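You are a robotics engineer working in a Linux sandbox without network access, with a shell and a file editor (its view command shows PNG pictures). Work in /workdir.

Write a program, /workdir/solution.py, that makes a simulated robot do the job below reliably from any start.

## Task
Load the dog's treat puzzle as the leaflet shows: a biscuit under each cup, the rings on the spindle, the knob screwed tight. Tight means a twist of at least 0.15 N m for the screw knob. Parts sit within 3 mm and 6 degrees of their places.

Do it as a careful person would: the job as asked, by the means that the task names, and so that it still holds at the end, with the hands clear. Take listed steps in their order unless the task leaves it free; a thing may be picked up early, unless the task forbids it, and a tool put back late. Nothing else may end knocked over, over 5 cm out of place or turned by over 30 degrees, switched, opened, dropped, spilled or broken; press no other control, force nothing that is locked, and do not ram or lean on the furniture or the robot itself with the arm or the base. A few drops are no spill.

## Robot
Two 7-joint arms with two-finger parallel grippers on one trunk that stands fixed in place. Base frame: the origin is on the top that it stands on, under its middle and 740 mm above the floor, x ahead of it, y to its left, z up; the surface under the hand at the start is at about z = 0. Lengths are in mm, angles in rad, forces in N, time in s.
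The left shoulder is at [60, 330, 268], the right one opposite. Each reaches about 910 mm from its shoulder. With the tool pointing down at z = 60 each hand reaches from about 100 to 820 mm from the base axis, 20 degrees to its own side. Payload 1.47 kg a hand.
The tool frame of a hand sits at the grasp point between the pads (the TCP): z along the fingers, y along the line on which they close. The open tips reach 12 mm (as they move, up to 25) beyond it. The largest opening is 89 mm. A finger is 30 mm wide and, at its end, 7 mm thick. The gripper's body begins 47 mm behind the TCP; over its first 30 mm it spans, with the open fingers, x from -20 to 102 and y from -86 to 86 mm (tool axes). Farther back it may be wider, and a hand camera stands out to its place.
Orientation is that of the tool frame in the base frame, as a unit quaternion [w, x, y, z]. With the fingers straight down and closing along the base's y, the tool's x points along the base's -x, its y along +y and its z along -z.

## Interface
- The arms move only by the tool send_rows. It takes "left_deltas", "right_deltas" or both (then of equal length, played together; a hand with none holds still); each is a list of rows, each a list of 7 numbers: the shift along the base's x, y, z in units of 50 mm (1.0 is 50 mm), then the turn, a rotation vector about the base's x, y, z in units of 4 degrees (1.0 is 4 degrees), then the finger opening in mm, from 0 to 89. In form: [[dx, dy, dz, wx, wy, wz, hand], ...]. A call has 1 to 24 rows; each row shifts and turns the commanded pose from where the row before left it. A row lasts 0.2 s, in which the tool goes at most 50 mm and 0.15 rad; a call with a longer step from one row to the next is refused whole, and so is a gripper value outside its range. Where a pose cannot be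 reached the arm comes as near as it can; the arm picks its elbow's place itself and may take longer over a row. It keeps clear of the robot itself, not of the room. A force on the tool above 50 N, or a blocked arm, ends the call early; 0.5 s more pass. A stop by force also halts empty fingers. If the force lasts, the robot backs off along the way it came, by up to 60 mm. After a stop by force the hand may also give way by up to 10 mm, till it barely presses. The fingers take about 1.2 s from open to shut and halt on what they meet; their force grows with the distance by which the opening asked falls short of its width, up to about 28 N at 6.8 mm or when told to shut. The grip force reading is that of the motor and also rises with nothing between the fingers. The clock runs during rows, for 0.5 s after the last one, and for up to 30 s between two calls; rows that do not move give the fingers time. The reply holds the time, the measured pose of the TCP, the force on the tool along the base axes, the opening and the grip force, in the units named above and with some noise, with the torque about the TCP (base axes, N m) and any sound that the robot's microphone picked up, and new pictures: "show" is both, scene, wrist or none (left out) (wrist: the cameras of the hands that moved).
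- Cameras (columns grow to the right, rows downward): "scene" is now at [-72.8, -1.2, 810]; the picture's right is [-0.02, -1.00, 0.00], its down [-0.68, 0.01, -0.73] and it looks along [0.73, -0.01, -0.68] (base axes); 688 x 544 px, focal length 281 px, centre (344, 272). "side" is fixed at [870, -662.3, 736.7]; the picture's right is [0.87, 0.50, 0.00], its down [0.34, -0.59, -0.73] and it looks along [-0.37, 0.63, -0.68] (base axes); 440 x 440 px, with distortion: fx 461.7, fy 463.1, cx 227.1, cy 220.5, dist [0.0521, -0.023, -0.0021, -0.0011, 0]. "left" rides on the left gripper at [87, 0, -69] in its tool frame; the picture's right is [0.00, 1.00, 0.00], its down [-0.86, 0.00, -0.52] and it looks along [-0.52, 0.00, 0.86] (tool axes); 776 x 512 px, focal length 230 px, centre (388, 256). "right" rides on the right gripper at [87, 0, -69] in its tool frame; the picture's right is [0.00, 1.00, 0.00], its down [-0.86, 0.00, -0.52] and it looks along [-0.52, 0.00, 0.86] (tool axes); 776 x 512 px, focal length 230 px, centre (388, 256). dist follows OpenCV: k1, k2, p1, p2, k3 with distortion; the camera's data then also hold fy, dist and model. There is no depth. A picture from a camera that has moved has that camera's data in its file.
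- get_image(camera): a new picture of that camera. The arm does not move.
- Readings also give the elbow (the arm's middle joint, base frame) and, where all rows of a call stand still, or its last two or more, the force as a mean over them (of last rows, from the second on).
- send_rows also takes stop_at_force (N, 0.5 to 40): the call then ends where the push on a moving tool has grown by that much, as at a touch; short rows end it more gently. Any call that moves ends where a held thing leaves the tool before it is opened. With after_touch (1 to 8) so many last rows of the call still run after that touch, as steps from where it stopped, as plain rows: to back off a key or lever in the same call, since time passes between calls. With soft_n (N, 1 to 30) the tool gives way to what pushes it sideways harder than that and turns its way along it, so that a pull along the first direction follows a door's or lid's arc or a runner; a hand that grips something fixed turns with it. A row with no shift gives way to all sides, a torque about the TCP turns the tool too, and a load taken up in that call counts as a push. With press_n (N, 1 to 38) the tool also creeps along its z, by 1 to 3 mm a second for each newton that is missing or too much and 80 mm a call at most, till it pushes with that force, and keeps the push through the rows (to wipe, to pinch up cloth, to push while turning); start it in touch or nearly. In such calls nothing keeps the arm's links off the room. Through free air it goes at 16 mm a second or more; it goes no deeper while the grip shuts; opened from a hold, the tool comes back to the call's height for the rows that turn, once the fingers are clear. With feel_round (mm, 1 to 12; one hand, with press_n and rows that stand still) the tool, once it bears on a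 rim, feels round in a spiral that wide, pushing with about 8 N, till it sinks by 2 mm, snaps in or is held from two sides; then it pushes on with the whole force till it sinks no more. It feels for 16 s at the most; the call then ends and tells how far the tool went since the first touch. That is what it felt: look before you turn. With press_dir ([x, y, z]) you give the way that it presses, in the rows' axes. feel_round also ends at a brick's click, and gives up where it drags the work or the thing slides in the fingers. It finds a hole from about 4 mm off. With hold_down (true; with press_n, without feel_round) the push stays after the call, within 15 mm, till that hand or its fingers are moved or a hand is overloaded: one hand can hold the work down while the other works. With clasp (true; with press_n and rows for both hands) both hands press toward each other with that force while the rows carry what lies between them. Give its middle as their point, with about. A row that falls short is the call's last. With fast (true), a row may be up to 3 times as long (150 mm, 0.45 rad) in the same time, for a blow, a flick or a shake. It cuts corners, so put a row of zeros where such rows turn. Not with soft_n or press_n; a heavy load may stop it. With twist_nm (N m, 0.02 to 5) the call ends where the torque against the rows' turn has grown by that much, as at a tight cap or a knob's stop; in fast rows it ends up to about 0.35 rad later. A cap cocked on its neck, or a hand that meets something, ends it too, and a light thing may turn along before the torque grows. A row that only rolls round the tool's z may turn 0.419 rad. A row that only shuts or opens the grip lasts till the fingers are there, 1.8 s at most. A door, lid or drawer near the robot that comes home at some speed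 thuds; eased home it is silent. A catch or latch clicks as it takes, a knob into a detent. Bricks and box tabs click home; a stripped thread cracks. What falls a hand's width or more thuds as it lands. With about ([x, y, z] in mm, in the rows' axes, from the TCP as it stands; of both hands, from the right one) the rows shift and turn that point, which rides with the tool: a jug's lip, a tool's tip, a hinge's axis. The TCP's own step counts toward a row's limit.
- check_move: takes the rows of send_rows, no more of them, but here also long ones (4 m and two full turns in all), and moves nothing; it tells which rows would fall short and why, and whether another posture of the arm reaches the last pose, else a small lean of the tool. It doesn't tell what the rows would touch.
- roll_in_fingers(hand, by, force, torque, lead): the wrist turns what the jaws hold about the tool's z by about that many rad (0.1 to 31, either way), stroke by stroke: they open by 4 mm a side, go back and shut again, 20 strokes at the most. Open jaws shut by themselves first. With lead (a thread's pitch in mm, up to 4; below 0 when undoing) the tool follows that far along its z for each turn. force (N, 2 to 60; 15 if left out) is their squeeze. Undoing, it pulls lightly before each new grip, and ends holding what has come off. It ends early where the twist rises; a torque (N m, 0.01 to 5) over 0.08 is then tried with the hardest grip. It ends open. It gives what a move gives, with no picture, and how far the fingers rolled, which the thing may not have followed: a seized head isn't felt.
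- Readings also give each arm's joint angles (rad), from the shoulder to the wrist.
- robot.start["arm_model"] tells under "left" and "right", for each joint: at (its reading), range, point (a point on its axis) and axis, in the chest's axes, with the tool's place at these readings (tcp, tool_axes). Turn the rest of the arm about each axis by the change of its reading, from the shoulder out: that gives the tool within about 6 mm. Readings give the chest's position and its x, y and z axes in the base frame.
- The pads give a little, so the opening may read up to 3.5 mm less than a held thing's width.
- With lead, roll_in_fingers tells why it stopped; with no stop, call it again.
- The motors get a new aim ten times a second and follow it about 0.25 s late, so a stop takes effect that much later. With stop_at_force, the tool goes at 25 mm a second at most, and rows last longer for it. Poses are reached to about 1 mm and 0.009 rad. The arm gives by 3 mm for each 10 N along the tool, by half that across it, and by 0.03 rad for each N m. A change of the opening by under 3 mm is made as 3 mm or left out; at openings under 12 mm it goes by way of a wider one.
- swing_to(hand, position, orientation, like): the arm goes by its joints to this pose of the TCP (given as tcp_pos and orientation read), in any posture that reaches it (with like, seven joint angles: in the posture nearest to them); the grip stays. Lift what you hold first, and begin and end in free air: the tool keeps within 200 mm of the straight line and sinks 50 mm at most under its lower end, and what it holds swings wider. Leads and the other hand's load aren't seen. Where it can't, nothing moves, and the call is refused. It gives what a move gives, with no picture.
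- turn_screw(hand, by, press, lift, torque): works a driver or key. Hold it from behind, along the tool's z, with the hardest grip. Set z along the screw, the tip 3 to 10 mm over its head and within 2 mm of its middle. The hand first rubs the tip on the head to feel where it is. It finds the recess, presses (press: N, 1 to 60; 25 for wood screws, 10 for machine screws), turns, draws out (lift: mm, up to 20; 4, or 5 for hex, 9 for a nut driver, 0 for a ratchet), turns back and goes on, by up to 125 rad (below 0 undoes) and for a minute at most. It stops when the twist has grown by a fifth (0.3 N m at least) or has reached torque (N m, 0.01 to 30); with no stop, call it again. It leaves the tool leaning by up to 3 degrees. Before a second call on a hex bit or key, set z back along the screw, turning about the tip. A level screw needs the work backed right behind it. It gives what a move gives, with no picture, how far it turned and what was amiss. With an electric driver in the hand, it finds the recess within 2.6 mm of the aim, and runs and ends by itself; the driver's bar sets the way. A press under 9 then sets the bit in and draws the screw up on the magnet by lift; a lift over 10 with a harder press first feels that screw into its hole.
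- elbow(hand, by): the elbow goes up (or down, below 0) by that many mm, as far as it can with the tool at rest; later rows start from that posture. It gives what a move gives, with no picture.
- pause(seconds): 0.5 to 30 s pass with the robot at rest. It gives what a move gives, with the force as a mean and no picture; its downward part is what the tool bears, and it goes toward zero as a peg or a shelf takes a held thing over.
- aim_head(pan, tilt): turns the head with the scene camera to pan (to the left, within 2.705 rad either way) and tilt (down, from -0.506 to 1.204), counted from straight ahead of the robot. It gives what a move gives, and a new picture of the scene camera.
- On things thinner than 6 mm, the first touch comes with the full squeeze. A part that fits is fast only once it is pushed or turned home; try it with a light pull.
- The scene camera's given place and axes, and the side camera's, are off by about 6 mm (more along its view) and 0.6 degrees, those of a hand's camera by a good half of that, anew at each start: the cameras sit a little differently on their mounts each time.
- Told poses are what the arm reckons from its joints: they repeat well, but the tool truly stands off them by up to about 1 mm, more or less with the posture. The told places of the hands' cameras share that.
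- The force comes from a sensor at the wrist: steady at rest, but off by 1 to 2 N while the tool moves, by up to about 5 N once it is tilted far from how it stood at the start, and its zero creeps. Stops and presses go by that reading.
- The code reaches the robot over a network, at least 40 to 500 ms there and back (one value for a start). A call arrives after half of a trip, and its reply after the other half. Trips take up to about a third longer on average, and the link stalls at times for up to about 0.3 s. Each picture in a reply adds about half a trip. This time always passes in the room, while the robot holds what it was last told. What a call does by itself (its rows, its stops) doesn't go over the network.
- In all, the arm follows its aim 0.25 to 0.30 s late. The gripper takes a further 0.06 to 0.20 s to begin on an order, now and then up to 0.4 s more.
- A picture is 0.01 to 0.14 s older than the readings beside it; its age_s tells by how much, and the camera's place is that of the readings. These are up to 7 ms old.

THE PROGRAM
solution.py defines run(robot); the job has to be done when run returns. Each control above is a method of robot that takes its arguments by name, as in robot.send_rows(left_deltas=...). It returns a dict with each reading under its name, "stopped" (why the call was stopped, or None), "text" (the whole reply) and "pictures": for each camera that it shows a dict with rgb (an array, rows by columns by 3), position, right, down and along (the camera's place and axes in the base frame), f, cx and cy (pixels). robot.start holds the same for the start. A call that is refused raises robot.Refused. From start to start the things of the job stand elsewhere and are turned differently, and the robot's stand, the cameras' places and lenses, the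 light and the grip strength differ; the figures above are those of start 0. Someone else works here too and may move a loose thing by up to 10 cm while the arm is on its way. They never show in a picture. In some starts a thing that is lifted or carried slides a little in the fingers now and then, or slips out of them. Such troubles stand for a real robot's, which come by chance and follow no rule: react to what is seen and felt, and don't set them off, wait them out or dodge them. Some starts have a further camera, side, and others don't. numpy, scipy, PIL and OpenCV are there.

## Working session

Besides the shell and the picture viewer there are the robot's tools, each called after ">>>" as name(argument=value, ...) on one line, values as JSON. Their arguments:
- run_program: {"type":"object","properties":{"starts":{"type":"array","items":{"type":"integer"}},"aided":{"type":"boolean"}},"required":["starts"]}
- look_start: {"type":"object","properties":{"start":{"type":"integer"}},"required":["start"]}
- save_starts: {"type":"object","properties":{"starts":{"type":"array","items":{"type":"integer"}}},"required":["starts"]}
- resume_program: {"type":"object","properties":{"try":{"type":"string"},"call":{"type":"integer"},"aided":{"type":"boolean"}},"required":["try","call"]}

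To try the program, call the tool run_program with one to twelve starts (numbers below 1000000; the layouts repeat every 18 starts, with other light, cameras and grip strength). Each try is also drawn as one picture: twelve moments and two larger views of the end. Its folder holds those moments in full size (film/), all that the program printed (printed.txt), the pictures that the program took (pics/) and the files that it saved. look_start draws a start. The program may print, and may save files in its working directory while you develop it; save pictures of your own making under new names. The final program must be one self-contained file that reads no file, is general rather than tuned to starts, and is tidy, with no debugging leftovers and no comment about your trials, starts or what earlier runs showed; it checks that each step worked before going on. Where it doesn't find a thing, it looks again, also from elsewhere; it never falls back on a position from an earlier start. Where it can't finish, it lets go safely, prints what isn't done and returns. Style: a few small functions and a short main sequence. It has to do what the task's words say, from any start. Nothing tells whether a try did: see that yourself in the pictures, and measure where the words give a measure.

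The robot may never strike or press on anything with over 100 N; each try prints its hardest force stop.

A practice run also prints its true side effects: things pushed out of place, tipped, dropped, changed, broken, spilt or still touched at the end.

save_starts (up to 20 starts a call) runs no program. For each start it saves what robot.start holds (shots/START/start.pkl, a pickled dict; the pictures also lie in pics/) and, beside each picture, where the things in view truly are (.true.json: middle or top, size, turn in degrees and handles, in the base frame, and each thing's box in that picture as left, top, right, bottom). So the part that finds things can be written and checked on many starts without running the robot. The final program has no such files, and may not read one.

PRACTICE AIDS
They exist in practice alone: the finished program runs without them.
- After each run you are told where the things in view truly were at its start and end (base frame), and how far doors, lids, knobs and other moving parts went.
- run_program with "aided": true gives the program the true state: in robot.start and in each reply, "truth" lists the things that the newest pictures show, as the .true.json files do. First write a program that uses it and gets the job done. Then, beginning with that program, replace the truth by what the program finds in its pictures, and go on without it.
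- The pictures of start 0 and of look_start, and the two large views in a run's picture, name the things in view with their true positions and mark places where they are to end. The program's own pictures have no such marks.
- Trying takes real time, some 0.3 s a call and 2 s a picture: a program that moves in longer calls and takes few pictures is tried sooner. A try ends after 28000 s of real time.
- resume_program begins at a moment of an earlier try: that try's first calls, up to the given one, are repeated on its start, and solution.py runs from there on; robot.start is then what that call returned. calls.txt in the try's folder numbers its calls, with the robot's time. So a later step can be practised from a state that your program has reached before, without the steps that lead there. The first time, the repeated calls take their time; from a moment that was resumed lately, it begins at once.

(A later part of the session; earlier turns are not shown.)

```bash
cd /workdir; cat src/c_task.py
```

```text
# ---------------------------------------------------------------- the work top

# place: the foot of the part in the board's frame; mouth: the height where it
# enters; proud: how far above its place it may stay till it is screwed down.
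Step = namedtuple("Step", "kind place mouth proud", defaults=(0,))
BISCUITS = [Step("marrow biscuit", (s.x, s.y, BOARD_TOP), BOARD_TOP + 5) for s in SEATS.values()]
CUPS = [Step(f"{c} cup", (s.x, s.y, BOARD_TOP), BOARD_TOP + 8) for c, s in SEATS.items()]
RINGS = [Step(kind, (0, 0, SPINDLE_FOOT + 12 * n), SPINDLE_TOP)
         for n, kind in enumerate(("ring biscuit", "chew ring") * 2)]
KNOB = Step("screw knob", (0, 0, SPINDLE_FOOT + 48), SPINDLE_TOP, 9)
LEAFLET = [*BISCUITS, *CUPS, *RINGS, KNOB]

LOOKOUTS = {"parts tray": (520, 260, 0), "treat tray": (520, -360, 0)}
ELSEWHERE = [(x, y, 0) for x in (450, 650) for y in (-50, -330, 230)]
LEANS = [radians(angle) * level(np.array(way)) for angle in (10, 20) for way in np.arange(8) * pi / 4]


def symmetry(kind):
    """The turn after which a part looks the same, or 0 for a round one."""
    sides = KINDS[kind].shape[0].sides
    return 2 * pi / sides if sides else 0


def standing_poses(kind):
    yaws = np.arange(0, symmetry(kind), radians(9)) if symmetry(kind) else [0]
    return [pose(turn=(0, 0, yaw)) for yaw in yaws]


def fallen_poses(kind):
    """The ways in which a part may lean or lie, each with its foot at the origin."""
    leans = (30, 60, 90) if KINDS[kind].treat else (30, 60, 90, 115, 180)
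    face_down = pose(turn=(0, 0, -KINDS[kind].shape[0].phase))
    poses = [pose(turn=(0, 0, yaw)) @ pose(turn=(0, lean, 0)) @ face_down
             for yaw, lean in radians(grid(np.arange(0, 360, 15), leans))]
    return [nudged(T, -Thing(kind, T).foot) for T in poses]


def locate(views, guess, others, rise):
    """The likeness and the pose of the best match near the guess, or up to rise above it."""
    def graded(rough):
        part = fit(views, rough, (3, 3, 3, 3, 3, 6), others)
        return np.mean([view.likeness(part, others) for view in views]), part

    searches = [([guess.T] + [guess.turned(lean) for lean in LEANS], 6)]
    for poses in standing_poses(guess.kind), fallen_poses(guess.kind):
        searches.append(([nudged(T, guess.foot) for T in poses], 12))
    found = [graded(guess)]
    for poses, aside in searches:
        if max(found, key=first)[0] < SURE:
            shifts = grid(span(aside, 2), span(aside, 2), np.arange(-4, rise + 2, 2))
            found += map(graded, candidates(views, guess.kind, poses, shifts, others))
    like, part = max(found, key=first); log('   locate', [v.n for v in views], part.kind, part.middle, 'moved', part.middle - guess.middle, 'tilt', np.degrees(tilt(part.T)), 'like', like, dev_true(part))  #DEV
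    return max(found, key=first)


class Bench:
    """What is known of the things on the top, and the two hands that work there."""

    def __init__(self, robot):
        self.hands = Hand(robot, "left"), Hand(robot, "right")
        self.hand = self.hands[0]
        self.board = None
        self.trays, self.loose, self.done = [], [], []

    def use(self, hand):
        """Makes this hand the working one, with the other out of its way."""
        for other in self.hands:
            if other is not hand:
                other.park()
        self.hand = hand
        return hand

    def look_down_on(self, point, height):
        """A view from straight above, by the working hand if it gets there."""
        hand = self.hand
        if not hand.reaches(hand.viewpoint(point, height)):
            hand = self.use(self.hands[int(point[1] < 0)])
        hand.travel(hand.viewpoint(point, height))
        return hand.look()

    def look_twice(self, point, aside=(0, 45, 0)):
        """Two close views, from either side of a point."""
        sides = sorted((point + aside, point - aside), key=lambda p: -abs(p[1]))
        return [self.look_down_on(side, 150) for side in sides]

    def placed(self, step):
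        return Thing(step.kind, self.board.T @ pose(step.place))

    def fixed(self):
        """The board, and the parts that are in their places on it."""
        return [self.board] + [self.placed(step) for step in self.done]

    def on_board(self, part):
        """The board and its load, without this part."""
        return [t for t in self.fixed() if t is self.board or norm(t.middle - part.middle) > 10]

    def around(self, part):
        """Everything that may hide some of this part."""
        return self.on_board(part) + [t for t in self.loose if norm(t.middle - part.middle) > 18]

    def floor(self, points):
        """The height of what lies under these points: the board, a tray or the top."""
        heights = np.zeros(len(points))
        for thing in [*self.trays, self.board]:
            half, top = (150, BOARD_TOP) if thing is self.board else (85 + thing.shape[0].long, 4)
            heights[(np.abs(apply(inv(thing.T), points)[:, :2]) < (half, 85)).all(1)] = top
        return heights

    def obstacles(self, part):
        """Points on everything but this part."""
        points = [apply(self.board.T, grid(span(150, 6), span(84, 6), [BOARD_TOP]))]
        for thing in self.fixed() + self.trays + self.loose:
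            if thing is not part:
                points.append(apply(thing.T, edges(thing.shape, np.array([1e3, 0, 0]))[0]))
        points = np.vstack(points)
        return points[norm(points[:, :2] - part.middle[:2], axis=1) > KINDS[part.kind].width / 2 - 3]

    def beside(self, part):
        """The points of those obstacles that a hand on this part could meet."""
        points = self.obstacles(part)
        return points[(norm(points - part.middle, axis=1) < 160) & (points[:, 2] > part.foot[2] + 1)]

    def track_board(self, views, steps=(), held=()):
        """Brings the board's pose up to date. These steps' parts may be on it already."""
        def refined(guess):
            T = nudged(upright(guess.T), (0, 0, -guess.T[2, 3]))
            others = [*held, *(Thing(s.kind, T @ pose(s.place)) for s in (*self.done, *steps))]
            board = fit(views, Thing("board", T), (3, 3, 0.7, 0.15, 0.15, 2), others)
            log('   board', views[0].n, board.T[:3, 3], np.degrees(between(T, board.T)[1]), 'like', views[0].likeness(board, others))  #DEV
            return views[0].likeness(board, others), board

        if len(views[0].outline(self.board, [*held, *self.fixed()[1:]])[0]) < 130:
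            return              # the hand hides too much of it to tell
        found = [refined(self.board)]
        if found[0][0] < SURE:
            found += map(refined, search_board(views[0], self.board.middle))
        likeness, board = max(found, key=first)
        if likeness < LIKELY - 0.05:
            raise Trouble("the puzzle board is not where it was")
        self.board = board

    def note(self, part):
        """Makes this the first of the loose parts, in place of what was thought to be there."""
        self.forget(part)
        self.loose.insert(0, part)

    def forget(self, part):
        self.loose = [t for t in self.loose if norm((t.middle - part.middle)[:2]) > 15]

    def release(self):
        """Lets go, and notes the part as standing under the hand."""
        part = Thing(self.hand.held.kind, upright(self.hand.carried().T))
        part.T[:3, 3] = self.hand.carried().foot
        part.T[2, 3] = self.floor(part.T[None, :3, 3])[0]
        self.loose.insert(0, part)
        self.hand.let_go(9)

    def inspect(self, guess, views, others, rise=10):
        """The part that the views show near the guess, or None. In doubt it adds two more."""
        likeness, part = locate(views, guess, others, rise)
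        if likeness < SURE:
            views += self.look_twice(guess.middle, (45, 0, 0))
            likeness, part = locate(views, guess, others, rise)
        return part if likeness > LIKELY else None

    def scan(self, view, kind, around, poses):
        """What looks like a part not yet known, in one of these poses, with its likeness."""
        spots = grid(span(210, 3), span(210, 3), [0]) + (*around[:2], 0)
        spots = spots[spots[:, 0] > NEAREST - 40]
        spots[:, 2] = self.floor(spots)
        fixed = self.fixed()
        for rough in candidates([view], kind, poses, spots, fixed, 12):
            part = fit([view], rough, (3, 3, 2, 0.1, 0.1, 6), fixed)
            likeness = view.likeness(part, fixed)
            if likeness > 0.3 and all(norm(part.middle - t.middle) > 16 for t in fixed + self.loose):
                log('   cand', view.n, kind, part.middle, np.degrees(tilt(part.T)), likeness, dev_true(part))  #DEV
                yield likeness, part

    def survey(self):
        """Finds the board, the trays and the parts, and calibrates both cameras on the way."""
        around = (500, -50)
        for hand, (name, lookout) in zip(self.hands, LOOKOUTS.items()):
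            self.board = calibrate(self.use(hand), around)
            around = self.board.T[:3, 3]
            view = self.look_down_on(lookout, 200)
            self.trays += filter(None, [search_tray(view, name, lookout)])
            for kind, count in Counter(step.kind for step in LEAFLET).items():
                if ("biscuit" in kind) == (name == "treat tray"):
                    found = sorted(self.scan(view, kind, lookout, standing_poses(kind)), key=first)
                    for likeness, part in found[-count:]:
                        if likeness > SURE:
                            self.note(part)

    def search(self, kind, around):
        """The few likeliest guesses at a part that has strayed from a point."""
        view = self.look_down_on(around, 200)
        found = [(norm((part.middle - around)[:2]) / 800 - likeness, part)
                 for poses in (standing_poses(kind), fallen_poses(kind))
                 for likeness, part in self.scan(view, kind, around, poses)]
        return [part for _, part in sorted(found, key=first)[:4]]

    def guesses(self, kind):
        """Where a part may be: as last seen, then near there, then anywhere on the top."""
        for part in [t for t in self.loose if t.kind == kind]:
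            yield part
            yield from self.search(kind, part.middle)
        for lookout in (*LOOKOUTS.values(), *ELSEWHERE):
            yield from self.search(kind, lookout)

    def find(self, kind):
        """A loose part of this kind, freshly seen from several sides, and these views."""
        for guess in self.guesses(kind):
            self.loose = [t for t in self.loose if t is not guess]
            views, others = self.look_twice(guess.middle), self.around(guess)
            part = self.inspect(guess, views, others)
            if part and all(norm(part.middle - t.middle) > 9 for t in self.fixed()[1:]):
                if tilt(part.T) < radians(6):
                    part = fit(views, Thing(kind, upright(part.T)), (3, 3, 3, 0.1, 0.1, 6), others)
                self.note(part)
                self.trays = [track_tray(views[0], tray) if norm(tray.middle - part.middle) < 200
                              else tray for tray in self.trays]
                return part, views
        raise Trouble(f"no {kind} is to be seen")


# ---------------------------------------------------------------- picking

# aside: the tool's offset along its x; spare: how much wider than the part it
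# opens; lift: how much higher than usual it grips.
Grasp = namedtuple("Grasp", "yaw pitch aside spare lift", defaults=(0, 0, 14, 0))


def hold_on(part, yaw):
    """The width between the jaws, and the point that the finger tips go down to."""
    kind = KINDS[part.kind]
    if not part.lies:
        return kind.width, apply(part.T, (0, 0, kind.hold))
    across, point = level(yaw + pi / 2), apply(part.T, (0, 0, part.shape[0].z1 / 2))
    extent = (part.points - point) @ across
    point += across * (extent.min() + extent.max()) / 2
    point[2] = max(point[2] - 14, part.foot[2] + 1.5)
    return np.ptp(extent), point


def shallowness(grasp):
    """How much higher the tips are at the part's middle than at their lowest corner."""
    return 15 * abs(np.sin(grasp.pitch)) - grasp.aside * np.sin(grasp.pitch) + grasp.lift


def grasp_pose(part, grasp):
    width, point = hold_on(part, grasp.yaw)
    tips = tool_pose(point + (0, 0, shallowness(grasp)), grasp.yaw, grasp.pitch)
    return tips @ pose((grasp.aside, 0, -tip(width)))


def clearance(tool, width, spare, obstacles):
    """The least gap between the obstacles and the hand as it opens round this width."""
    x, y, z = apply(inv(tool), obstacles).T
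    end, half, gap = tip(width), (width + spare) / 2, 50
    for back, front, side, low in ((-15, 15, half + 7, end), (-15, 15, half + 14, end - 14),
                                   (-19, 19, half + 30, end - 37), (-20, 102, 86, -47)):
        out = np.array([np.maximum(back - x, x - front), np.abs(y) - side, z - low])
        gap = np.min(norm(np.maximum(out, 0), axis=0) + np.minimum(out.max(0), 0), initial=gap)
    return gap


def best_grasp(part, yaw, pitch, obstacles, lifts=(0,)):
    """The deepest and most central grasp that keeps clear of the obstacles, and its cost."""
    width, graded = hold_on(part, yaw)[0], []
    for style in grid(span(10 + 5 * (width // 25), 5), (7, 14), lifts):
        grasp = Grasp(yaw, pitch, *style)
        gap = clearance(grasp_pose(part, grasp), width, grasp.spare, obstacles)
        graded.append((10 * np.exp(-gap / 3) + (grasp.aside / 12) ** 2 + (14 - grasp.spare) / 10
                       + 3 * abs(pitch) + np.exp((shallowness(grasp) - 4) / 1.5), grasp))
    return min(graded, key=first)


def goal_poses(bench, step):
    """The poses of a part in its place that are as good as each other."""
    yaws = np.arange(0, 2 * pi - 1e-6, symmetry(step.kind) or radians(15))
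    return [bench.board.T @ pose(step.place, (0, 0, yaw)) for yaw in yaws]


def routes(bench, step, part, grasp):
    """The hands and goals that this grasp allows, with how awkward each is."""
    start = grasp_pose(part, grasp)
    for hand in bench.hands:
        for goal in goal_poses(bench, step) if hand.reaches(start) else ():
            end = goal @ inv(part.T) @ start
            if hand.reaches(end):
                turns = [wrap(hand.yaw(T) - hand.outward(T[:3, 3])) for T in (start, end)]
                yield 0.3 * norm(turns) ** 2 + 0.5 * (hand.sign * part.middle[1] < -20), hand, goal


def plan(bench, step, part):
    """The best hand, grasp and goal for bringing the part to its place."""
    obstacles, plans = bench.beside(part), []
    for yaw, pitch in radians(grid(np.arange(0, 360, 5), (0, 10, 20, 28))):
        route = min(routes(bench, step, part, Grasp(yaw, pitch)), key=first, default=None)
        if route:
            awkwardness, hand, goal = route
            cost, grasp = best_grasp(part, yaw, pitch, obstacles)
            plans.append((cost + awkwardness, hand, grasp, goal))
    if not plans:
        raise Trouble(f"the {part.kind} is out of reach")
    dev_plan(part, plans, obstacles)  #DEV
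    return min(plans, key=first)[1:]


def reach_for(bench, part, views, grasp):
    """Lowers the open fingers round a part; gives the part as it was seen on the way."""
    hand = bench.hand
    hand.opening = hold_on(part, grasp.yaw)[0] + grasp.spare
    ready = nudged(grasp_pose(part, grasp), (0, 0, 26))
    hand.travel(ready)
    if hand.feel(ready, 4) > 3:
        raise Trouble(f"something is in the way of the {part.kind}")
    view = hand.look()
    others = bench.around(part)
    seen = fit([*views, view], part, (3, 3, 3, 0.1, 0.1, 6), others)
    log('  pre', view.n, seen.T[:3, 3], between(part.T, seen.T)[0], 'like', view.likeness(seen, others), dev_true(seen))  #DEV
    if view.likeness(seen, others) < LIKELY - 0.2:
        raise Trouble(f"the {part.kind} is not where it was")
    goal = grasp_pose(seen, grasp)
    hand.move(nudged(goal, (0, 0, 24)))
    if hand.feel(goal) > 2.5:
        raise Trouble(f"the fingers met something beside the {part.kind}")
    return seen


def pick(bench, part, views, grasp):
    hand = bench.hand
    seen = reach_for(bench, part, views, grasp)
    hand.grip(hold_on(seen, grasp.yaw)[0], KINDS[part.kind].treat)
    held = Thing(part.kind, inv(hand.tool) @ seen.T)
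    axis = held.T[:3, 2]        # the jaws centre the part and square it up
    held.T = nudged(held.turned(np.cross(axis, axis * (1, 0, 1))), (0, -held.middle[1], 0))
    hand.held, hand.source = held, seen.T
    bench.forget(part)
    log('  grip', hand.width, hand.squeeze, hand.held.T[:3, 3], hand.reply[hand.side + '_contact_force'])  #DEV
    if not hand.grips():
        raise Trouble(f"the fingers missed the {part.kind}")


# ---------------------------------------------------------------- parts that have fallen

PITCHES = radians(np.arange(-24, 49, 6))


def plan_righting(bench, part):
    """The best hand and grasp for a part that leans or lies, and the pitch to end at."""
    obstacles, plans = bench.beside(part), []
    along = np.arctan2(-part.T[1, 2], -part.T[0, 2])
    ways = [(along + pi * (sense < 0), pitch, sense) for sense, pitch in grid((1, -1), PITCHES)]
    ways += [(along + pi / 2, 0, 0), (along - pi / 2, 0, 0)]      # by its ends, to get it free
    for yaw, pitch, sense in ways:
        last = np.clip(pitch + sense * tilt(part.T), PITCHES[0], PITCHES[-1])
        left = tilt(part.T) - abs(last - pitch)
        cost, grasp = best_grasp(part, yaw, pitch, obstacles, (0, 3, 6))
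        cost += 8 * left + 6 * (left > radians(31))
        plans += [(cost + 0.5 * (hand.sign * part.middle[1] < 0), hand, grasp, last)
                  for hand in bench.hands if hand.reaches(grasp_pose(part, grasp))]
    if not plans:
        raise Trouble(f"the fallen {part.kind} is out of reach")
    dev_plan(part, plans, obstacles)  #DEV
    return min(plans, key=first)[1:]


def free_spot(bench, pitch):
    """The tool's pose that rests the held part where there is most room, best in a tray."""
    hand = bench.hand
    obstacles, options = bench.obstacles(hand.carried()), []
    spots = grid(np.arange(440, 620, 15), hand.sign * np.arange(60, 440, 15), [0])
    spots[:, 2] = bench.floor(spots)
    for yaw in hand.sign * radians((90, 115, 140)):
        tool = tool_pose((0, 0, 0), yaw, pitch)
        tool = nudged(tool, -hand.carried(tool).foot)
        for spot in spots:
            goal = nudged(tool, spot)
            room = min(norm(obstacles[:, :2] - spot[:2], axis=1).min() - 30, 20)
            if room > 0 and hand.reaches(goal):
                room = min(room, clearance(goal, hand.gripped, 14, obstacles))
                options.append((room + 2 * spot[2] - abs(spot[1]) / 50 - abs(yaw), goal))
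    if not options:
        raise Trouble(f"there is no room to stand the {hand.held.kind} up")
    log('  spot', max(options, key=first)[0], max(options, key=first)[1][:3, 3], np.degrees(hand.yaw(max(options, key=first)[1])))  #DEV
    return max(options, key=first)[1]


def stand_up(bench, part, views):
    """Turns a fallen part as far upright as the wrist allows, and lets it settle."""
    hand, grasp, pitch = plan_righting(bench, part)
    bench.use(hand)
    pick(bench, part, views, grasp)
    hand.set_down(free_spot(bench, pitch))
    bench.release()


# ---------------------------------------------------------------- placing

def watch_held(hand, view):
    """Follows the held part where it slid in the fingers."""
    axes, expected = view.tool[:3, :3], hand.carried()
    slack = (0.1, 0.5, 2, 0.5, 2, 2)
    part = fit([view], expected, slack, axes=axes)
    near = part  #DEV
    swivels = [expected.turned(angle * axes[:, 1]) for angle in radians(span(24, 4))]
    for rough in candidates([view], part.kind, swivels, np.outer(span(10, 0.7), axes[:, 2])):
        slid = fit([view], rough, slack, axes=axes)
        if view.likeness(slid) > view.likeness(part) + 0.08:
            part = slid
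    shift, turn = between(expected.T, part.T)
    log('   held', view.n, shift @ axes, np.degrees(turn @ axes), 'like', view.likeness(near), view.likeness(part), 'w', hand.width, hand.squeeze, dev_held(hand))  #DEV
    if norm(shift) > 1.5 or norm(turn) > radians(4):
        hand.held = Thing(part.kind, inv(view.tool) @ part.T)


def seating_pose(bench, step):
    """The tool's pose that puts the held part in its place, with the least turn."""
    T = upright(bench.hand.carried().T)
    if symmetry(step.kind):
        spin = min((between(T, goal)[1] for goal in goal_poses(bench, step)), key=norm)
        T = nudged(T, turn=(0, 0, spin[2]))
    T[:3, 3] = bench.placed(step).T[:3, 3]
    return T @ inv(bench.hand.held.T)


def line_up(bench, step):
    """Brings the held part to just above its place, by sight; gives the pose to end at."""
    hand = bench.hand
    for _ in range(3):
        view = hand.look()
        watch_held(hand, view)
        bench.track_board([view], held=[hand.carried()])
        seated = seating_pose(bench, step)
        hover = nudged(seated, (0, 0, step.mouth - step.place[2] + 5))
        shift, turn = between(hand.tool, hover)
        log('   off', shift, np.degrees(turn))  #DEV
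        if norm(shift[:2]) < 0.6 and abs(shift[2]) < 2 and norm(turn) < radians(0.8):
            break
        hand.move(nudged(hover, (0, 0, max(0, -shift[2]))))
        if shift[2] < -2:
            hand.feel(hover, 4)
    return seated


def insert(bench, step):
    """Lowers the held part till it bears in its place."""
    hand = bench.hand

    def blocked(seated):
        hand.feel(nudged(seated, (0, 0, -2)))
        log('  insert gap', hand.tool[2, 3] - seated[2, 3], between(hand.tool, seated)[0], hand.reply[hand.side + '_contact_force'], hand.width, hand.squeeze)  #DEV
        return hand.tool[2, 3] - seated[2, 3] > step.proud + 3.5

    for _ in range(3):
        seated = line_up(bench, step)
        if not blocked(seated):
            return
        if "biscuit" not in step.kind:
            hand.rest(2, press_n=4, feel_round=3, press_dir=[0, 0, -1])
            log('  felt', hand.reply['text'].split('head pan')[1].split('\n')[1:])  #DEV
            seated[:2, 3] = hand.tool[:2, 3]
            if not blocked(seated):
                return
        hand.move(nudged(hand.tool, (0, 0, 4)))
    raise Trouble(f"the {step.kind} does not go in")


def headroom(bench, part, goal):
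    """The height at which a part is carried clear of what stands near its way."""
    points = bench.obstacles(part)
    way = np.linspace(part.T[:2, 3], goal[:2, 3], 30)
    near = norm(points[:, None, :2] - way, axis=2).min(1) < KINDS[part.kind].width / 2 + 45
    return np.max(points[near, 2], initial=30) + 15


def load(bench, step):
    """Brings a part to its place, or at least onto its foot if it has fallen."""
    part, views = bench.find(step.kind)
    if tilt(part.T) > radians(10):
        return stand_up(bench, part, views)
    hand, grasp, goal = plan(bench, step, part)
    bench.use(hand)
    pick(bench, part, views, grasp)
    hand.travel(goal @ inv(hand.held.T), headroom(bench, part, goal))
    insert(bench, step)
    hand.let_go()


def empty_hand(bench):
    """Sets a held part back where it came from, or notes where it was lost."""
    hand = bench.hand
    if hand.held:
        if hand.grips():
            hand.set_down(hand.source @ inv(hand.held.T))
        bench.release()


def in_place(bench, step):
    """Whether the step's part is seen in its place. One that sits askew is noted as loose."""
    views = bench.look_twice(bench.placed(step).middle)
    bench.track_board(views, [step])
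    expected = bench.placed(step)
    guess = Thing(step.kind, nudged(expected.T, (0, 0, step.proud)))
    part = bench.inspect(guess, views, bench.on_board(guess), step.mouth - step.place[2])
    if not part:
        return False
    shift = part.middle - expected.middle
    log('  check', shift, np.degrees(tilt(part.T)))  #DEV
    if norm(shift[:2]) < 2.8 and -3 < shift[2] < 1.2 * step.proud + 2.5 and tilt(part.T) < radians(5):
        bench.forget(part)
        return True
    bench.note(part)
    return False


def attempt(action, bench, *details):
    """What the action gives; after trouble None, with the hand empty again."""
    try:
        return action(bench, *details)
    except Trouble as trouble:
        print(f"Trying again, as {trouble}.")
        log('TROUBLE', trouble, bench.hand.tool[:3, 3]); dev_truth(bench.hand, details[0].kind if details else '')  #DEV
        bench.hand.lift_elbow()
        empty_hand(bench)


def complete(bench, step):
    for _ in range(8):
        log('STEP', step.kind, step.place, _, 't', bench.hand.reply['clock'], 'j1', [h.reply[h.side + '_joint angles'][0] for h in bench.hands])  #DEV
        attempt(load, bench, step)
        if attempt(in_place, bench, step):
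            return bench.done.append(step)
    raise Trouble(f"the {step.kind} could not be put in its place")


def check_again(bench, steps):
    for step in steps:
        if not attempt(in_place, bench, step):
            bench.done.remove(step)
            complete(bench, step)


# ---------------------------------------------------------------- the knob

TIGHT = 0.2             # N m
THREAD = 1.75           # the spindle's pitch
STROKE = 2.8            # longer ones near the wrist's limit, where the elbow starts to wander


def bears_twist(hand):
    """Grips the knob and turns it on in small steps; tells whether it then bears TIGHT."""
    slack = hand.twist
    hand.grip(KINDS[KNOB.kind].width)
    for _ in range(15):
        hand.send([(np.zeros(3), (0, 0, radians(-0.8)))] + [(np.zeros(3), np.zeros(3))] * 2)
        log('  twist', hand.twist - slack, hand.reply[hand.side + '_contact_force'], np.degrees(hand.yaw(hand.tool)), hand.width)  #DEV
        if hand.twist - slack > TIGHT:
            return True
    return False


def screw_down(bench):
    """Turns the knob till it stops; tells whether it is tight."""
    views = bench.look_twice(bench.placed(KNOB).middle)
    guess = Thing(KNOB.kind, nudged(bench.placed(KNOB).T, (0, 0, 6)))
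    knob = bench.inspect(guess, views, bench.on_board(guess))
    if not knob or tilt(knob.T) > radians(10):
        raise Trouble("the screw knob is not on the spindle")
    hand = bench.use(bench.hands[int(knob.middle[1] < 0)])
    yaw = hand.outward(knob.middle)
    knob = reach_for(bench, Thing(KNOB.kind, upright(knob.T)), views, Grasp(yaw))
    for _ in range(20):
        hand.move(tool_pose((*knob.middle[:2], hand.tool[2, 3]), yaw + STROKE / 2))
        reply = hand.read(hand.robot.roll_in_fingers(
            hand=hand.side, by=STROKE, force=15, torque=TIGHT, lead=THREAD))
        hand.opening = hand.width
        log('  roll', reply['clock'], hand.tool[:3, 3], reply[hand.side + '_moment'][2], hand.width, np.array(reply[hand.side + '_joint angles']), reply[hand.side + '_elbow'][2], (reply['stopped'] or '')[:40], reply['text'].split('head pan')[1].split('\n')[1:3])  #DEV
        if reply["stopped"]:
            break
    tight = bears_twist(hand)
    hand.let_go()
    return tight


def tighten(bench):
    for _ in range(3):
        if attempt(screw_down, bench) and attempt(in_place, bench, KNOB._replace(proud=0)):
            return
        check_again(bench, [KNOB])
    raise Trouble("the screw knob does not get tight")


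# ---------------------------------------------------------------- the job

def clear_hands(bench):
    for retreat in (lambda: empty_hand(bench), *(hand.park for hand in bench.hands)):
        try:
            retreat()
        except (Trouble, bench.hand.robot.Refused) as trouble:
            print(f"While clearing the hands: {trouble}.")


def run(robot):
    bench = Bench(robot)
    try:
        bench.survey()
        for step in BISCUITS:
            complete(bench, step)
        check_again(bench, BISCUITS[:-1])
        for step in (*CUPS, *RINGS, KNOB):
            complete(bench, step)
        tighten(bench)
        check_again(bench, CUPS)
        print("The puzzle is loaded and its knob is tight.")
    except (Trouble, robot.Refused) as trouble:
        left = [step.kind for step in LEAFLET if step not in bench.done]
        print(f"Stopped, as {trouble}. Not done: {', '.join(left + ['the knob checked tight'])}.")
    clear_hands(bench)
    log('END', bench.hand.reply['clock'])  #DEV
```

```bash
cd /workdir; cat src/z_dev.py build.py ed.py dv.py mkh.py harness.py t_plan.py; ls runs; cat summ.py; nproc
```

```text
import pickle, os
np.set_printoptions(precision=2, suppress=True, linewidth=200)
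_n = [0]
_truth = [[]]
def fmt(x):
    if isinstance(x, (tuple, list)): return '(' + ' '.join(fmt(y) for y in x) + ')'
    if isinstance(x, np.ndarray): return '[' + ' '.join(f'{y:.2f}' for y in x.ravel()) + ']'
    return f'{x:.2f}' if isinstance(x, (float, np.floating)) else str(x)
def log(*a):
    if __name__ == 'devlib': return print(*[fmt(x) for x in a], flush=True)
    with open('log.txt', 'a') as f: print(*[fmt(x) for x in a], file=f)
def dev_record(hand):
    _n[0] += 1
    _truth[0] = hand.reply.get('truth', [])
    r = dict(hand.reply); r['pictures'] = {k: {**p, 'rgb': cv2.imencode('.png', p['rgb'])[1]} for k, p in r['pictures'].items()}
    pickle.dump(dict(reply=r, side=hand.side, err=hand.camera_error, held=hand.held and (hand.held.kind, hand.held.T)), open(f'v{_n[0]:03d}.pkl', 'wb'))
    return f'v{_n[0]}'
def dev_truth(hand, kind):
    if 'truth' in hand.reply:
        for t in hand.robot.get_image(camera='scene')['truth']:
            if t.get('tilt', 0) > 3 or t['name'].replace(' puzzle', '') == kind: log('   TRUTH', t['name'], t['centre'], t['yaw'], t['tilt'])
def dev_true(c, axes=np.eye(3)):
    ts = [t for t in _truth[0] if t['name'].replace(' puzzle', '') == c.kind]
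    if not ts: return ''
    t = min(ts, key=lambda t: norm(np.array(t['centre']) - c.middle))
    return 'TRUE ' + fmt((np.array(t['centre']) - c.middle) @ axes) + f" tilt {t['tilt']}"
def dev_held(hand):
    return dev_true(hand.carried(), hand.tool[:3, :3])
def dev_plan(part, plans, obstacles):
    best = min(plans, key=first); g = best[2]
    log('  plan', best[0], best[1].side, np.degrees(g[:2]), g[2:], 'gap', clearance(grasp_pose(part, g), hold_on(part, g.yaw)[0], g.spare, obstacles), 'end', np.degrees(best[3]) if np.ndim(best[3]) == 0 else '')
import sys
mode=sys.argv[1] if len(sys.argv)>1 else 'dev'
src=lambda names:''.join(open(f'/workdir/src/{f}.py').read() for f in names)
import glob,os
parts=sorted(os.path.basename(p)[:-3] for p in glob.glob('/workdir/src/*.py') if 'dev' not in p)
dev=src(parts+['z_dev'])
final=''.join(l for l in src(parts).splitlines(True) if not l.rstrip().endswith('#DEV'))
compile(dev,'dev','exec'); compile(final,'final','exec')
open('/workdir/devlib.py','w').write(dev)
if mode!='lib': open('/workdir/solution.py','w').write(final if mode=='final' else dev)
def sub(f,a,b,n=1):
    s=open(f).read(); assert s.count(a)>=1,(f,a); assert n!=1 or s.count(a)==1,(f,a,s.count(a)); open(f,'w').write(s.replace(a,b))
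A,B,C,Z='src/a_vision.py','src/b_hand.py','src/c_task.py','src/z_dev.py'
import pickle, cv2, numpy as np, importlib, sys
import devlib as S
from devlib import *
from mont import mont
def loadv(run,n):
    d=pickle.load(open(f'/workdir/runs/{run}/v{n:03d}.pkl','rb'))
    r=d['reply']; side=d['side']
    p=dict(r['pictures'][side]); p['rgb']=cv2.imdecode(p['rgb'],1)
    v=View(p,r[side+'_width'],d['err']); v.rgb=p['rgb']; v.reply=r; v.side=side; v.n=n
    v.held=d['held'] and Thing(d['held'][0], v.tool@d['held'][1])
    v.truth=r.get('truth')
    return v
def overlay(v,things,centre=None,half=70,z=5,others=(),cols=((255,0,0),(0,255,0),(0,255,255),(255,255,0))):
    c=v.project(things[0].middle if centre is None else np.array(centre,float))
    x0,y0=int(c[0]-half),int(c[1]-half)
    M=np.array([[z,0,-x0*z+(z-1)/2],[0,z,-y0*z+(z-1)/2]],float)
    im=cv2.warpAffine(v.rgb,M,(2*half*z,2*half*z),flags=cv2.INTER_CUBIC)
    for t,col in zip(things,cols*5):
        if t is None: continue
        pts,_=v.outline(t,others)
        for p in v.project(pts):
            q=M@np.r_[p,1]
            cv2.circle(im,(int(round(q[0])),int(round(q[1]))),1,col,-1)
    cv2.putText(im,f'v{v.n}',(5,20),0,0.6,(255,255,255),2)
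    return im
import sys,subprocess
subprocess.run(['python3','build.py'])
s=open('solution.py').read().replace('print(f"Trying again, as {trouble}.")','pass')
open('solution.py','w').write(s+f'\nMODE={sys.argv[1]!r}\nSTEPS={sys.argv[2]}\nVICTIMS={sys.argv[3] if len(sys.argv)>3 else sys.argv[2]}\n'+open('harness.py').read())

# ---- practice harness: drops each part once
_rng = [None]
_dropped = set()
_real_load, _real_pick = load, pick
def load(bench, step):
    load.step = step
    return _real_load(bench, step)
def pick(bench, part, views, grasp):
    _real_pick(bench, part, views, grasp)
    step, hand = load.step, bench.hand
    if step in _dropped or LEAFLET.index(step) not in VICTIMS: return
    _dropped.add(step)
    if _rng[0] is None: _rng[0] = np.random.default_rng(int(abs(bench.board.T[0, 3]) * 100))
    rng = _rng[0]
    goal = bench.placed(step).T.copy(); goal[:3, :3] = part.T[:3, :3]
    clear = headroom(bench, part, goal)
    a, b = hand.raised(hand.tool, clear), hand.raised(goal @ inv(hand.held.T), clear)
    if MODE == 'drop':
        hand.move(a)
        steps = hand.steps(a, b, 40); k = int(rng.integers(0, len(steps)))
        rows = [np.r_[np.divide(s, 50), np.degrees(t) / 4, hand.opening + (12 if i >= k else 0)].tolist() for i, (s, t) in enumerate(steps[:k + 3])]
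        hand.opening += 12
        hand.read(hand.robot.send_rows(**{hand.side + '_deltas': rows}))
    else:
        for _ in range(200):
            p = np.array([rng.uniform(450, 600), hand.sign * rng.uniform(30, 420), 0]); p[2] = bench.floor(p[None])[0]
            tool = tool_pose(p, hand.sign * radians(rng.uniform(60, 250)), radians(62))
            tool = nudged(tool, p + (0, 0, 6) - hand.carried(tool).foot)
            obs = bench.obstacles(hand.carried()); obs = obs[obs[:, 2] > p[2] + 1]
            if hand.reaches(tool) and clearance(tool, hand.gripped, 14, obs) > 2 and norm(obs[:, :2] - p[:2], axis=1).min() > 38: break
            tool = tool_pose(p, hand.sign * radians(rng.uniform(60, 250)), radians(62))
            tool = nudged(tool, p + (0, 0, 22) - hand.carried(tool).foot)
            if hand.reaches(tool) and clearance(tool, hand.gripped, 14, obs) > 2 and norm(obs[:, :2] - p[:2], axis=1).min() > 38: break
        hand.travel(tool); hand.feel(tool, 4)
        hand.set_opening(hand.width + 14)
    hand.rest(3)
    log('SABOTAGE', step.kind, hand.carried().middle)
    raise Trouble('it was dropped for practice')
def run(robot):
    bench = Bench(robot)
    bench.survey()
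    for n in STEPS:
        try: complete(bench, LEAFLET[n]); log('DONE', LEAFLET[n].kind)
        except Trouble as t: print('FAILED', LEAFLET[n].kind, t); log('FAILED', t); empty_hand(bench)
    clear_hands(bench)
from dv import *
import json,pickle,time,glob
class R: pass
def bench_of(st):
    r=R(); r.start=pickle.load(open(f'shots/{st}/start.pkl','rb'))
    b=Bench(r); th={}
    for f in glob.glob(f'shots/{st}/pics/*.true.json'):
        for t in json.load(open(f))['things']: th[(t['name'],tuple(t['centre']))]=t
    for t in th.values():
        k=t['name'].replace(' puzzle','').replace('puzzle ','')
        if k not in KINDS: continue
        T=Thing(k,pose((*t['centre'][:2],t['foot_top_z'][0]),(0,0,radians(t['yaw']))))
        if k=='board': b.board=T
        elif 'tray' in k: b.trays.append(T)
        else: b.loose.append(T)
    return b
if __name__=='__main__':
  for st in map(int,sys.argv[1:]):
    b=bench_of(st); print('start',st,len(b.loose),len(b.trays))
    for step in LEAFLET:
        ps=[t for t in b.loose if t.kind==step.kind]
        if not ps: print('none',step.kind); continue
        p=ps[0]; t0=time.time(); print(step.kind,p.T[:2,3],end=' ')
        try: h,g,goal=plan(b,step,p)
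        except Trouble as e: print(e); continue
        b.forget(p); hr=headroom(b,p,goal); b.done.append(step)
    print(time.time()-t0,hr)
002_start0
003_start2
005_start2
006_start2
007_start0
007_start1
007_start10
007_start11
007_start12
007_start3
007_start4
007_start5
007_start6
007_start7
007_start8
007_start9
008_start3
009_start3
010_start9
011_start9
012_start9
013_start1
013_start4
013_start7
013_start9
014_start4
014_start9
015_start9
016_start1
016_start11
016_start12
016_start13
016_start14
016_start15
016_start16
016_start17
016_start3
016_start7
016_start8
016_start9
017_start0
017_start10
017_start11
017_start12
017_start16
017_start2
017_start22
017_start25
017_start35
017_start5
017_start6
017_start8
018_start12
019_start12
019_start5
019_start9
import json,pickle,glob,sys
for s in range(18):
    th={}
    best=None
    for c in ['scene','left','right','side']:
        try: t=json.load(open(f'shots/{s}/pics/000_{c}.true.json'))['things']
        except: continue
        for x in t: th[(x['name'],tuple(x['centre']))]=x
    st=pickle.load(open(f'shots/{s}/start.pkl','rb'))
    print('---',s,list(st['pictures']),st['left_tcp_pos'],st['right_tcp_pos'],st['chest position'],st['head pan, tilt'], [ (c,p['f'],p['rgb'].shape) for c,p in st['pictures'].items()])
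    for k in sorted(th): x=th[k]; print('   ',x['name'],x['centre'],x['size'],x['yaw'])
2
```

```bash
cd /workdir; ls runs/019 | head -30; ls runs/019/* | head -40; cat t2.py; cat t1.py
```

```text
import pickle,glob,sys,numpy as np
np.set_printoptions(precision=2,suppress=True,linewidth=200)
for f in sorted(glob.glob(f'runs/{sys.argv[1]}/v*.pkl'))[int(sys.argv[2]):int(sys.argv[3])]:
    d=pickle.load(open(f,'rb')); r=d['reply']; s=d['side']
    if s==sys.argv[4]: print(f[-7:-4],np.array(r[s+'_tcp_pos']).round(),np.array(r[s+'_joint angles']),np.array(r[s+'_elbow']).round())
from dv import *
from t_plan import bench_of
b=bench_of(9); b.trays.append(Thing('parts tray',pose((503.3,274.6,0),(0,0,radians(94)))))
ring=Thing('chew ring',pose((456,162.6,3.6)))
for n in (109,110,111,114,119):
    v=loadv('014_start9',n); t=[track_tray(v,t) for t in b.trays]
    print(apply(inv(t[1].T),ring.middle))
b.trays=t; b.loose=[ring]; plan(b,RINGS[3],ring)
h=b.hands[0]
for p in ((520,260,0),(640,-150,0),(700,230,0),(380,-120,0)):
    for H in (150,200):
        T=h.viewpoint(np.array(p,float),H); print(p,H,T[:3,3],np.degrees(tilt(T@DOWN)),(T@MOUNT)[:3,3],h.reaches(T))ls: cannot access 'runs/019': No such file or directory
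ls: cannot access 'runs/019/*': No such file or directory
```

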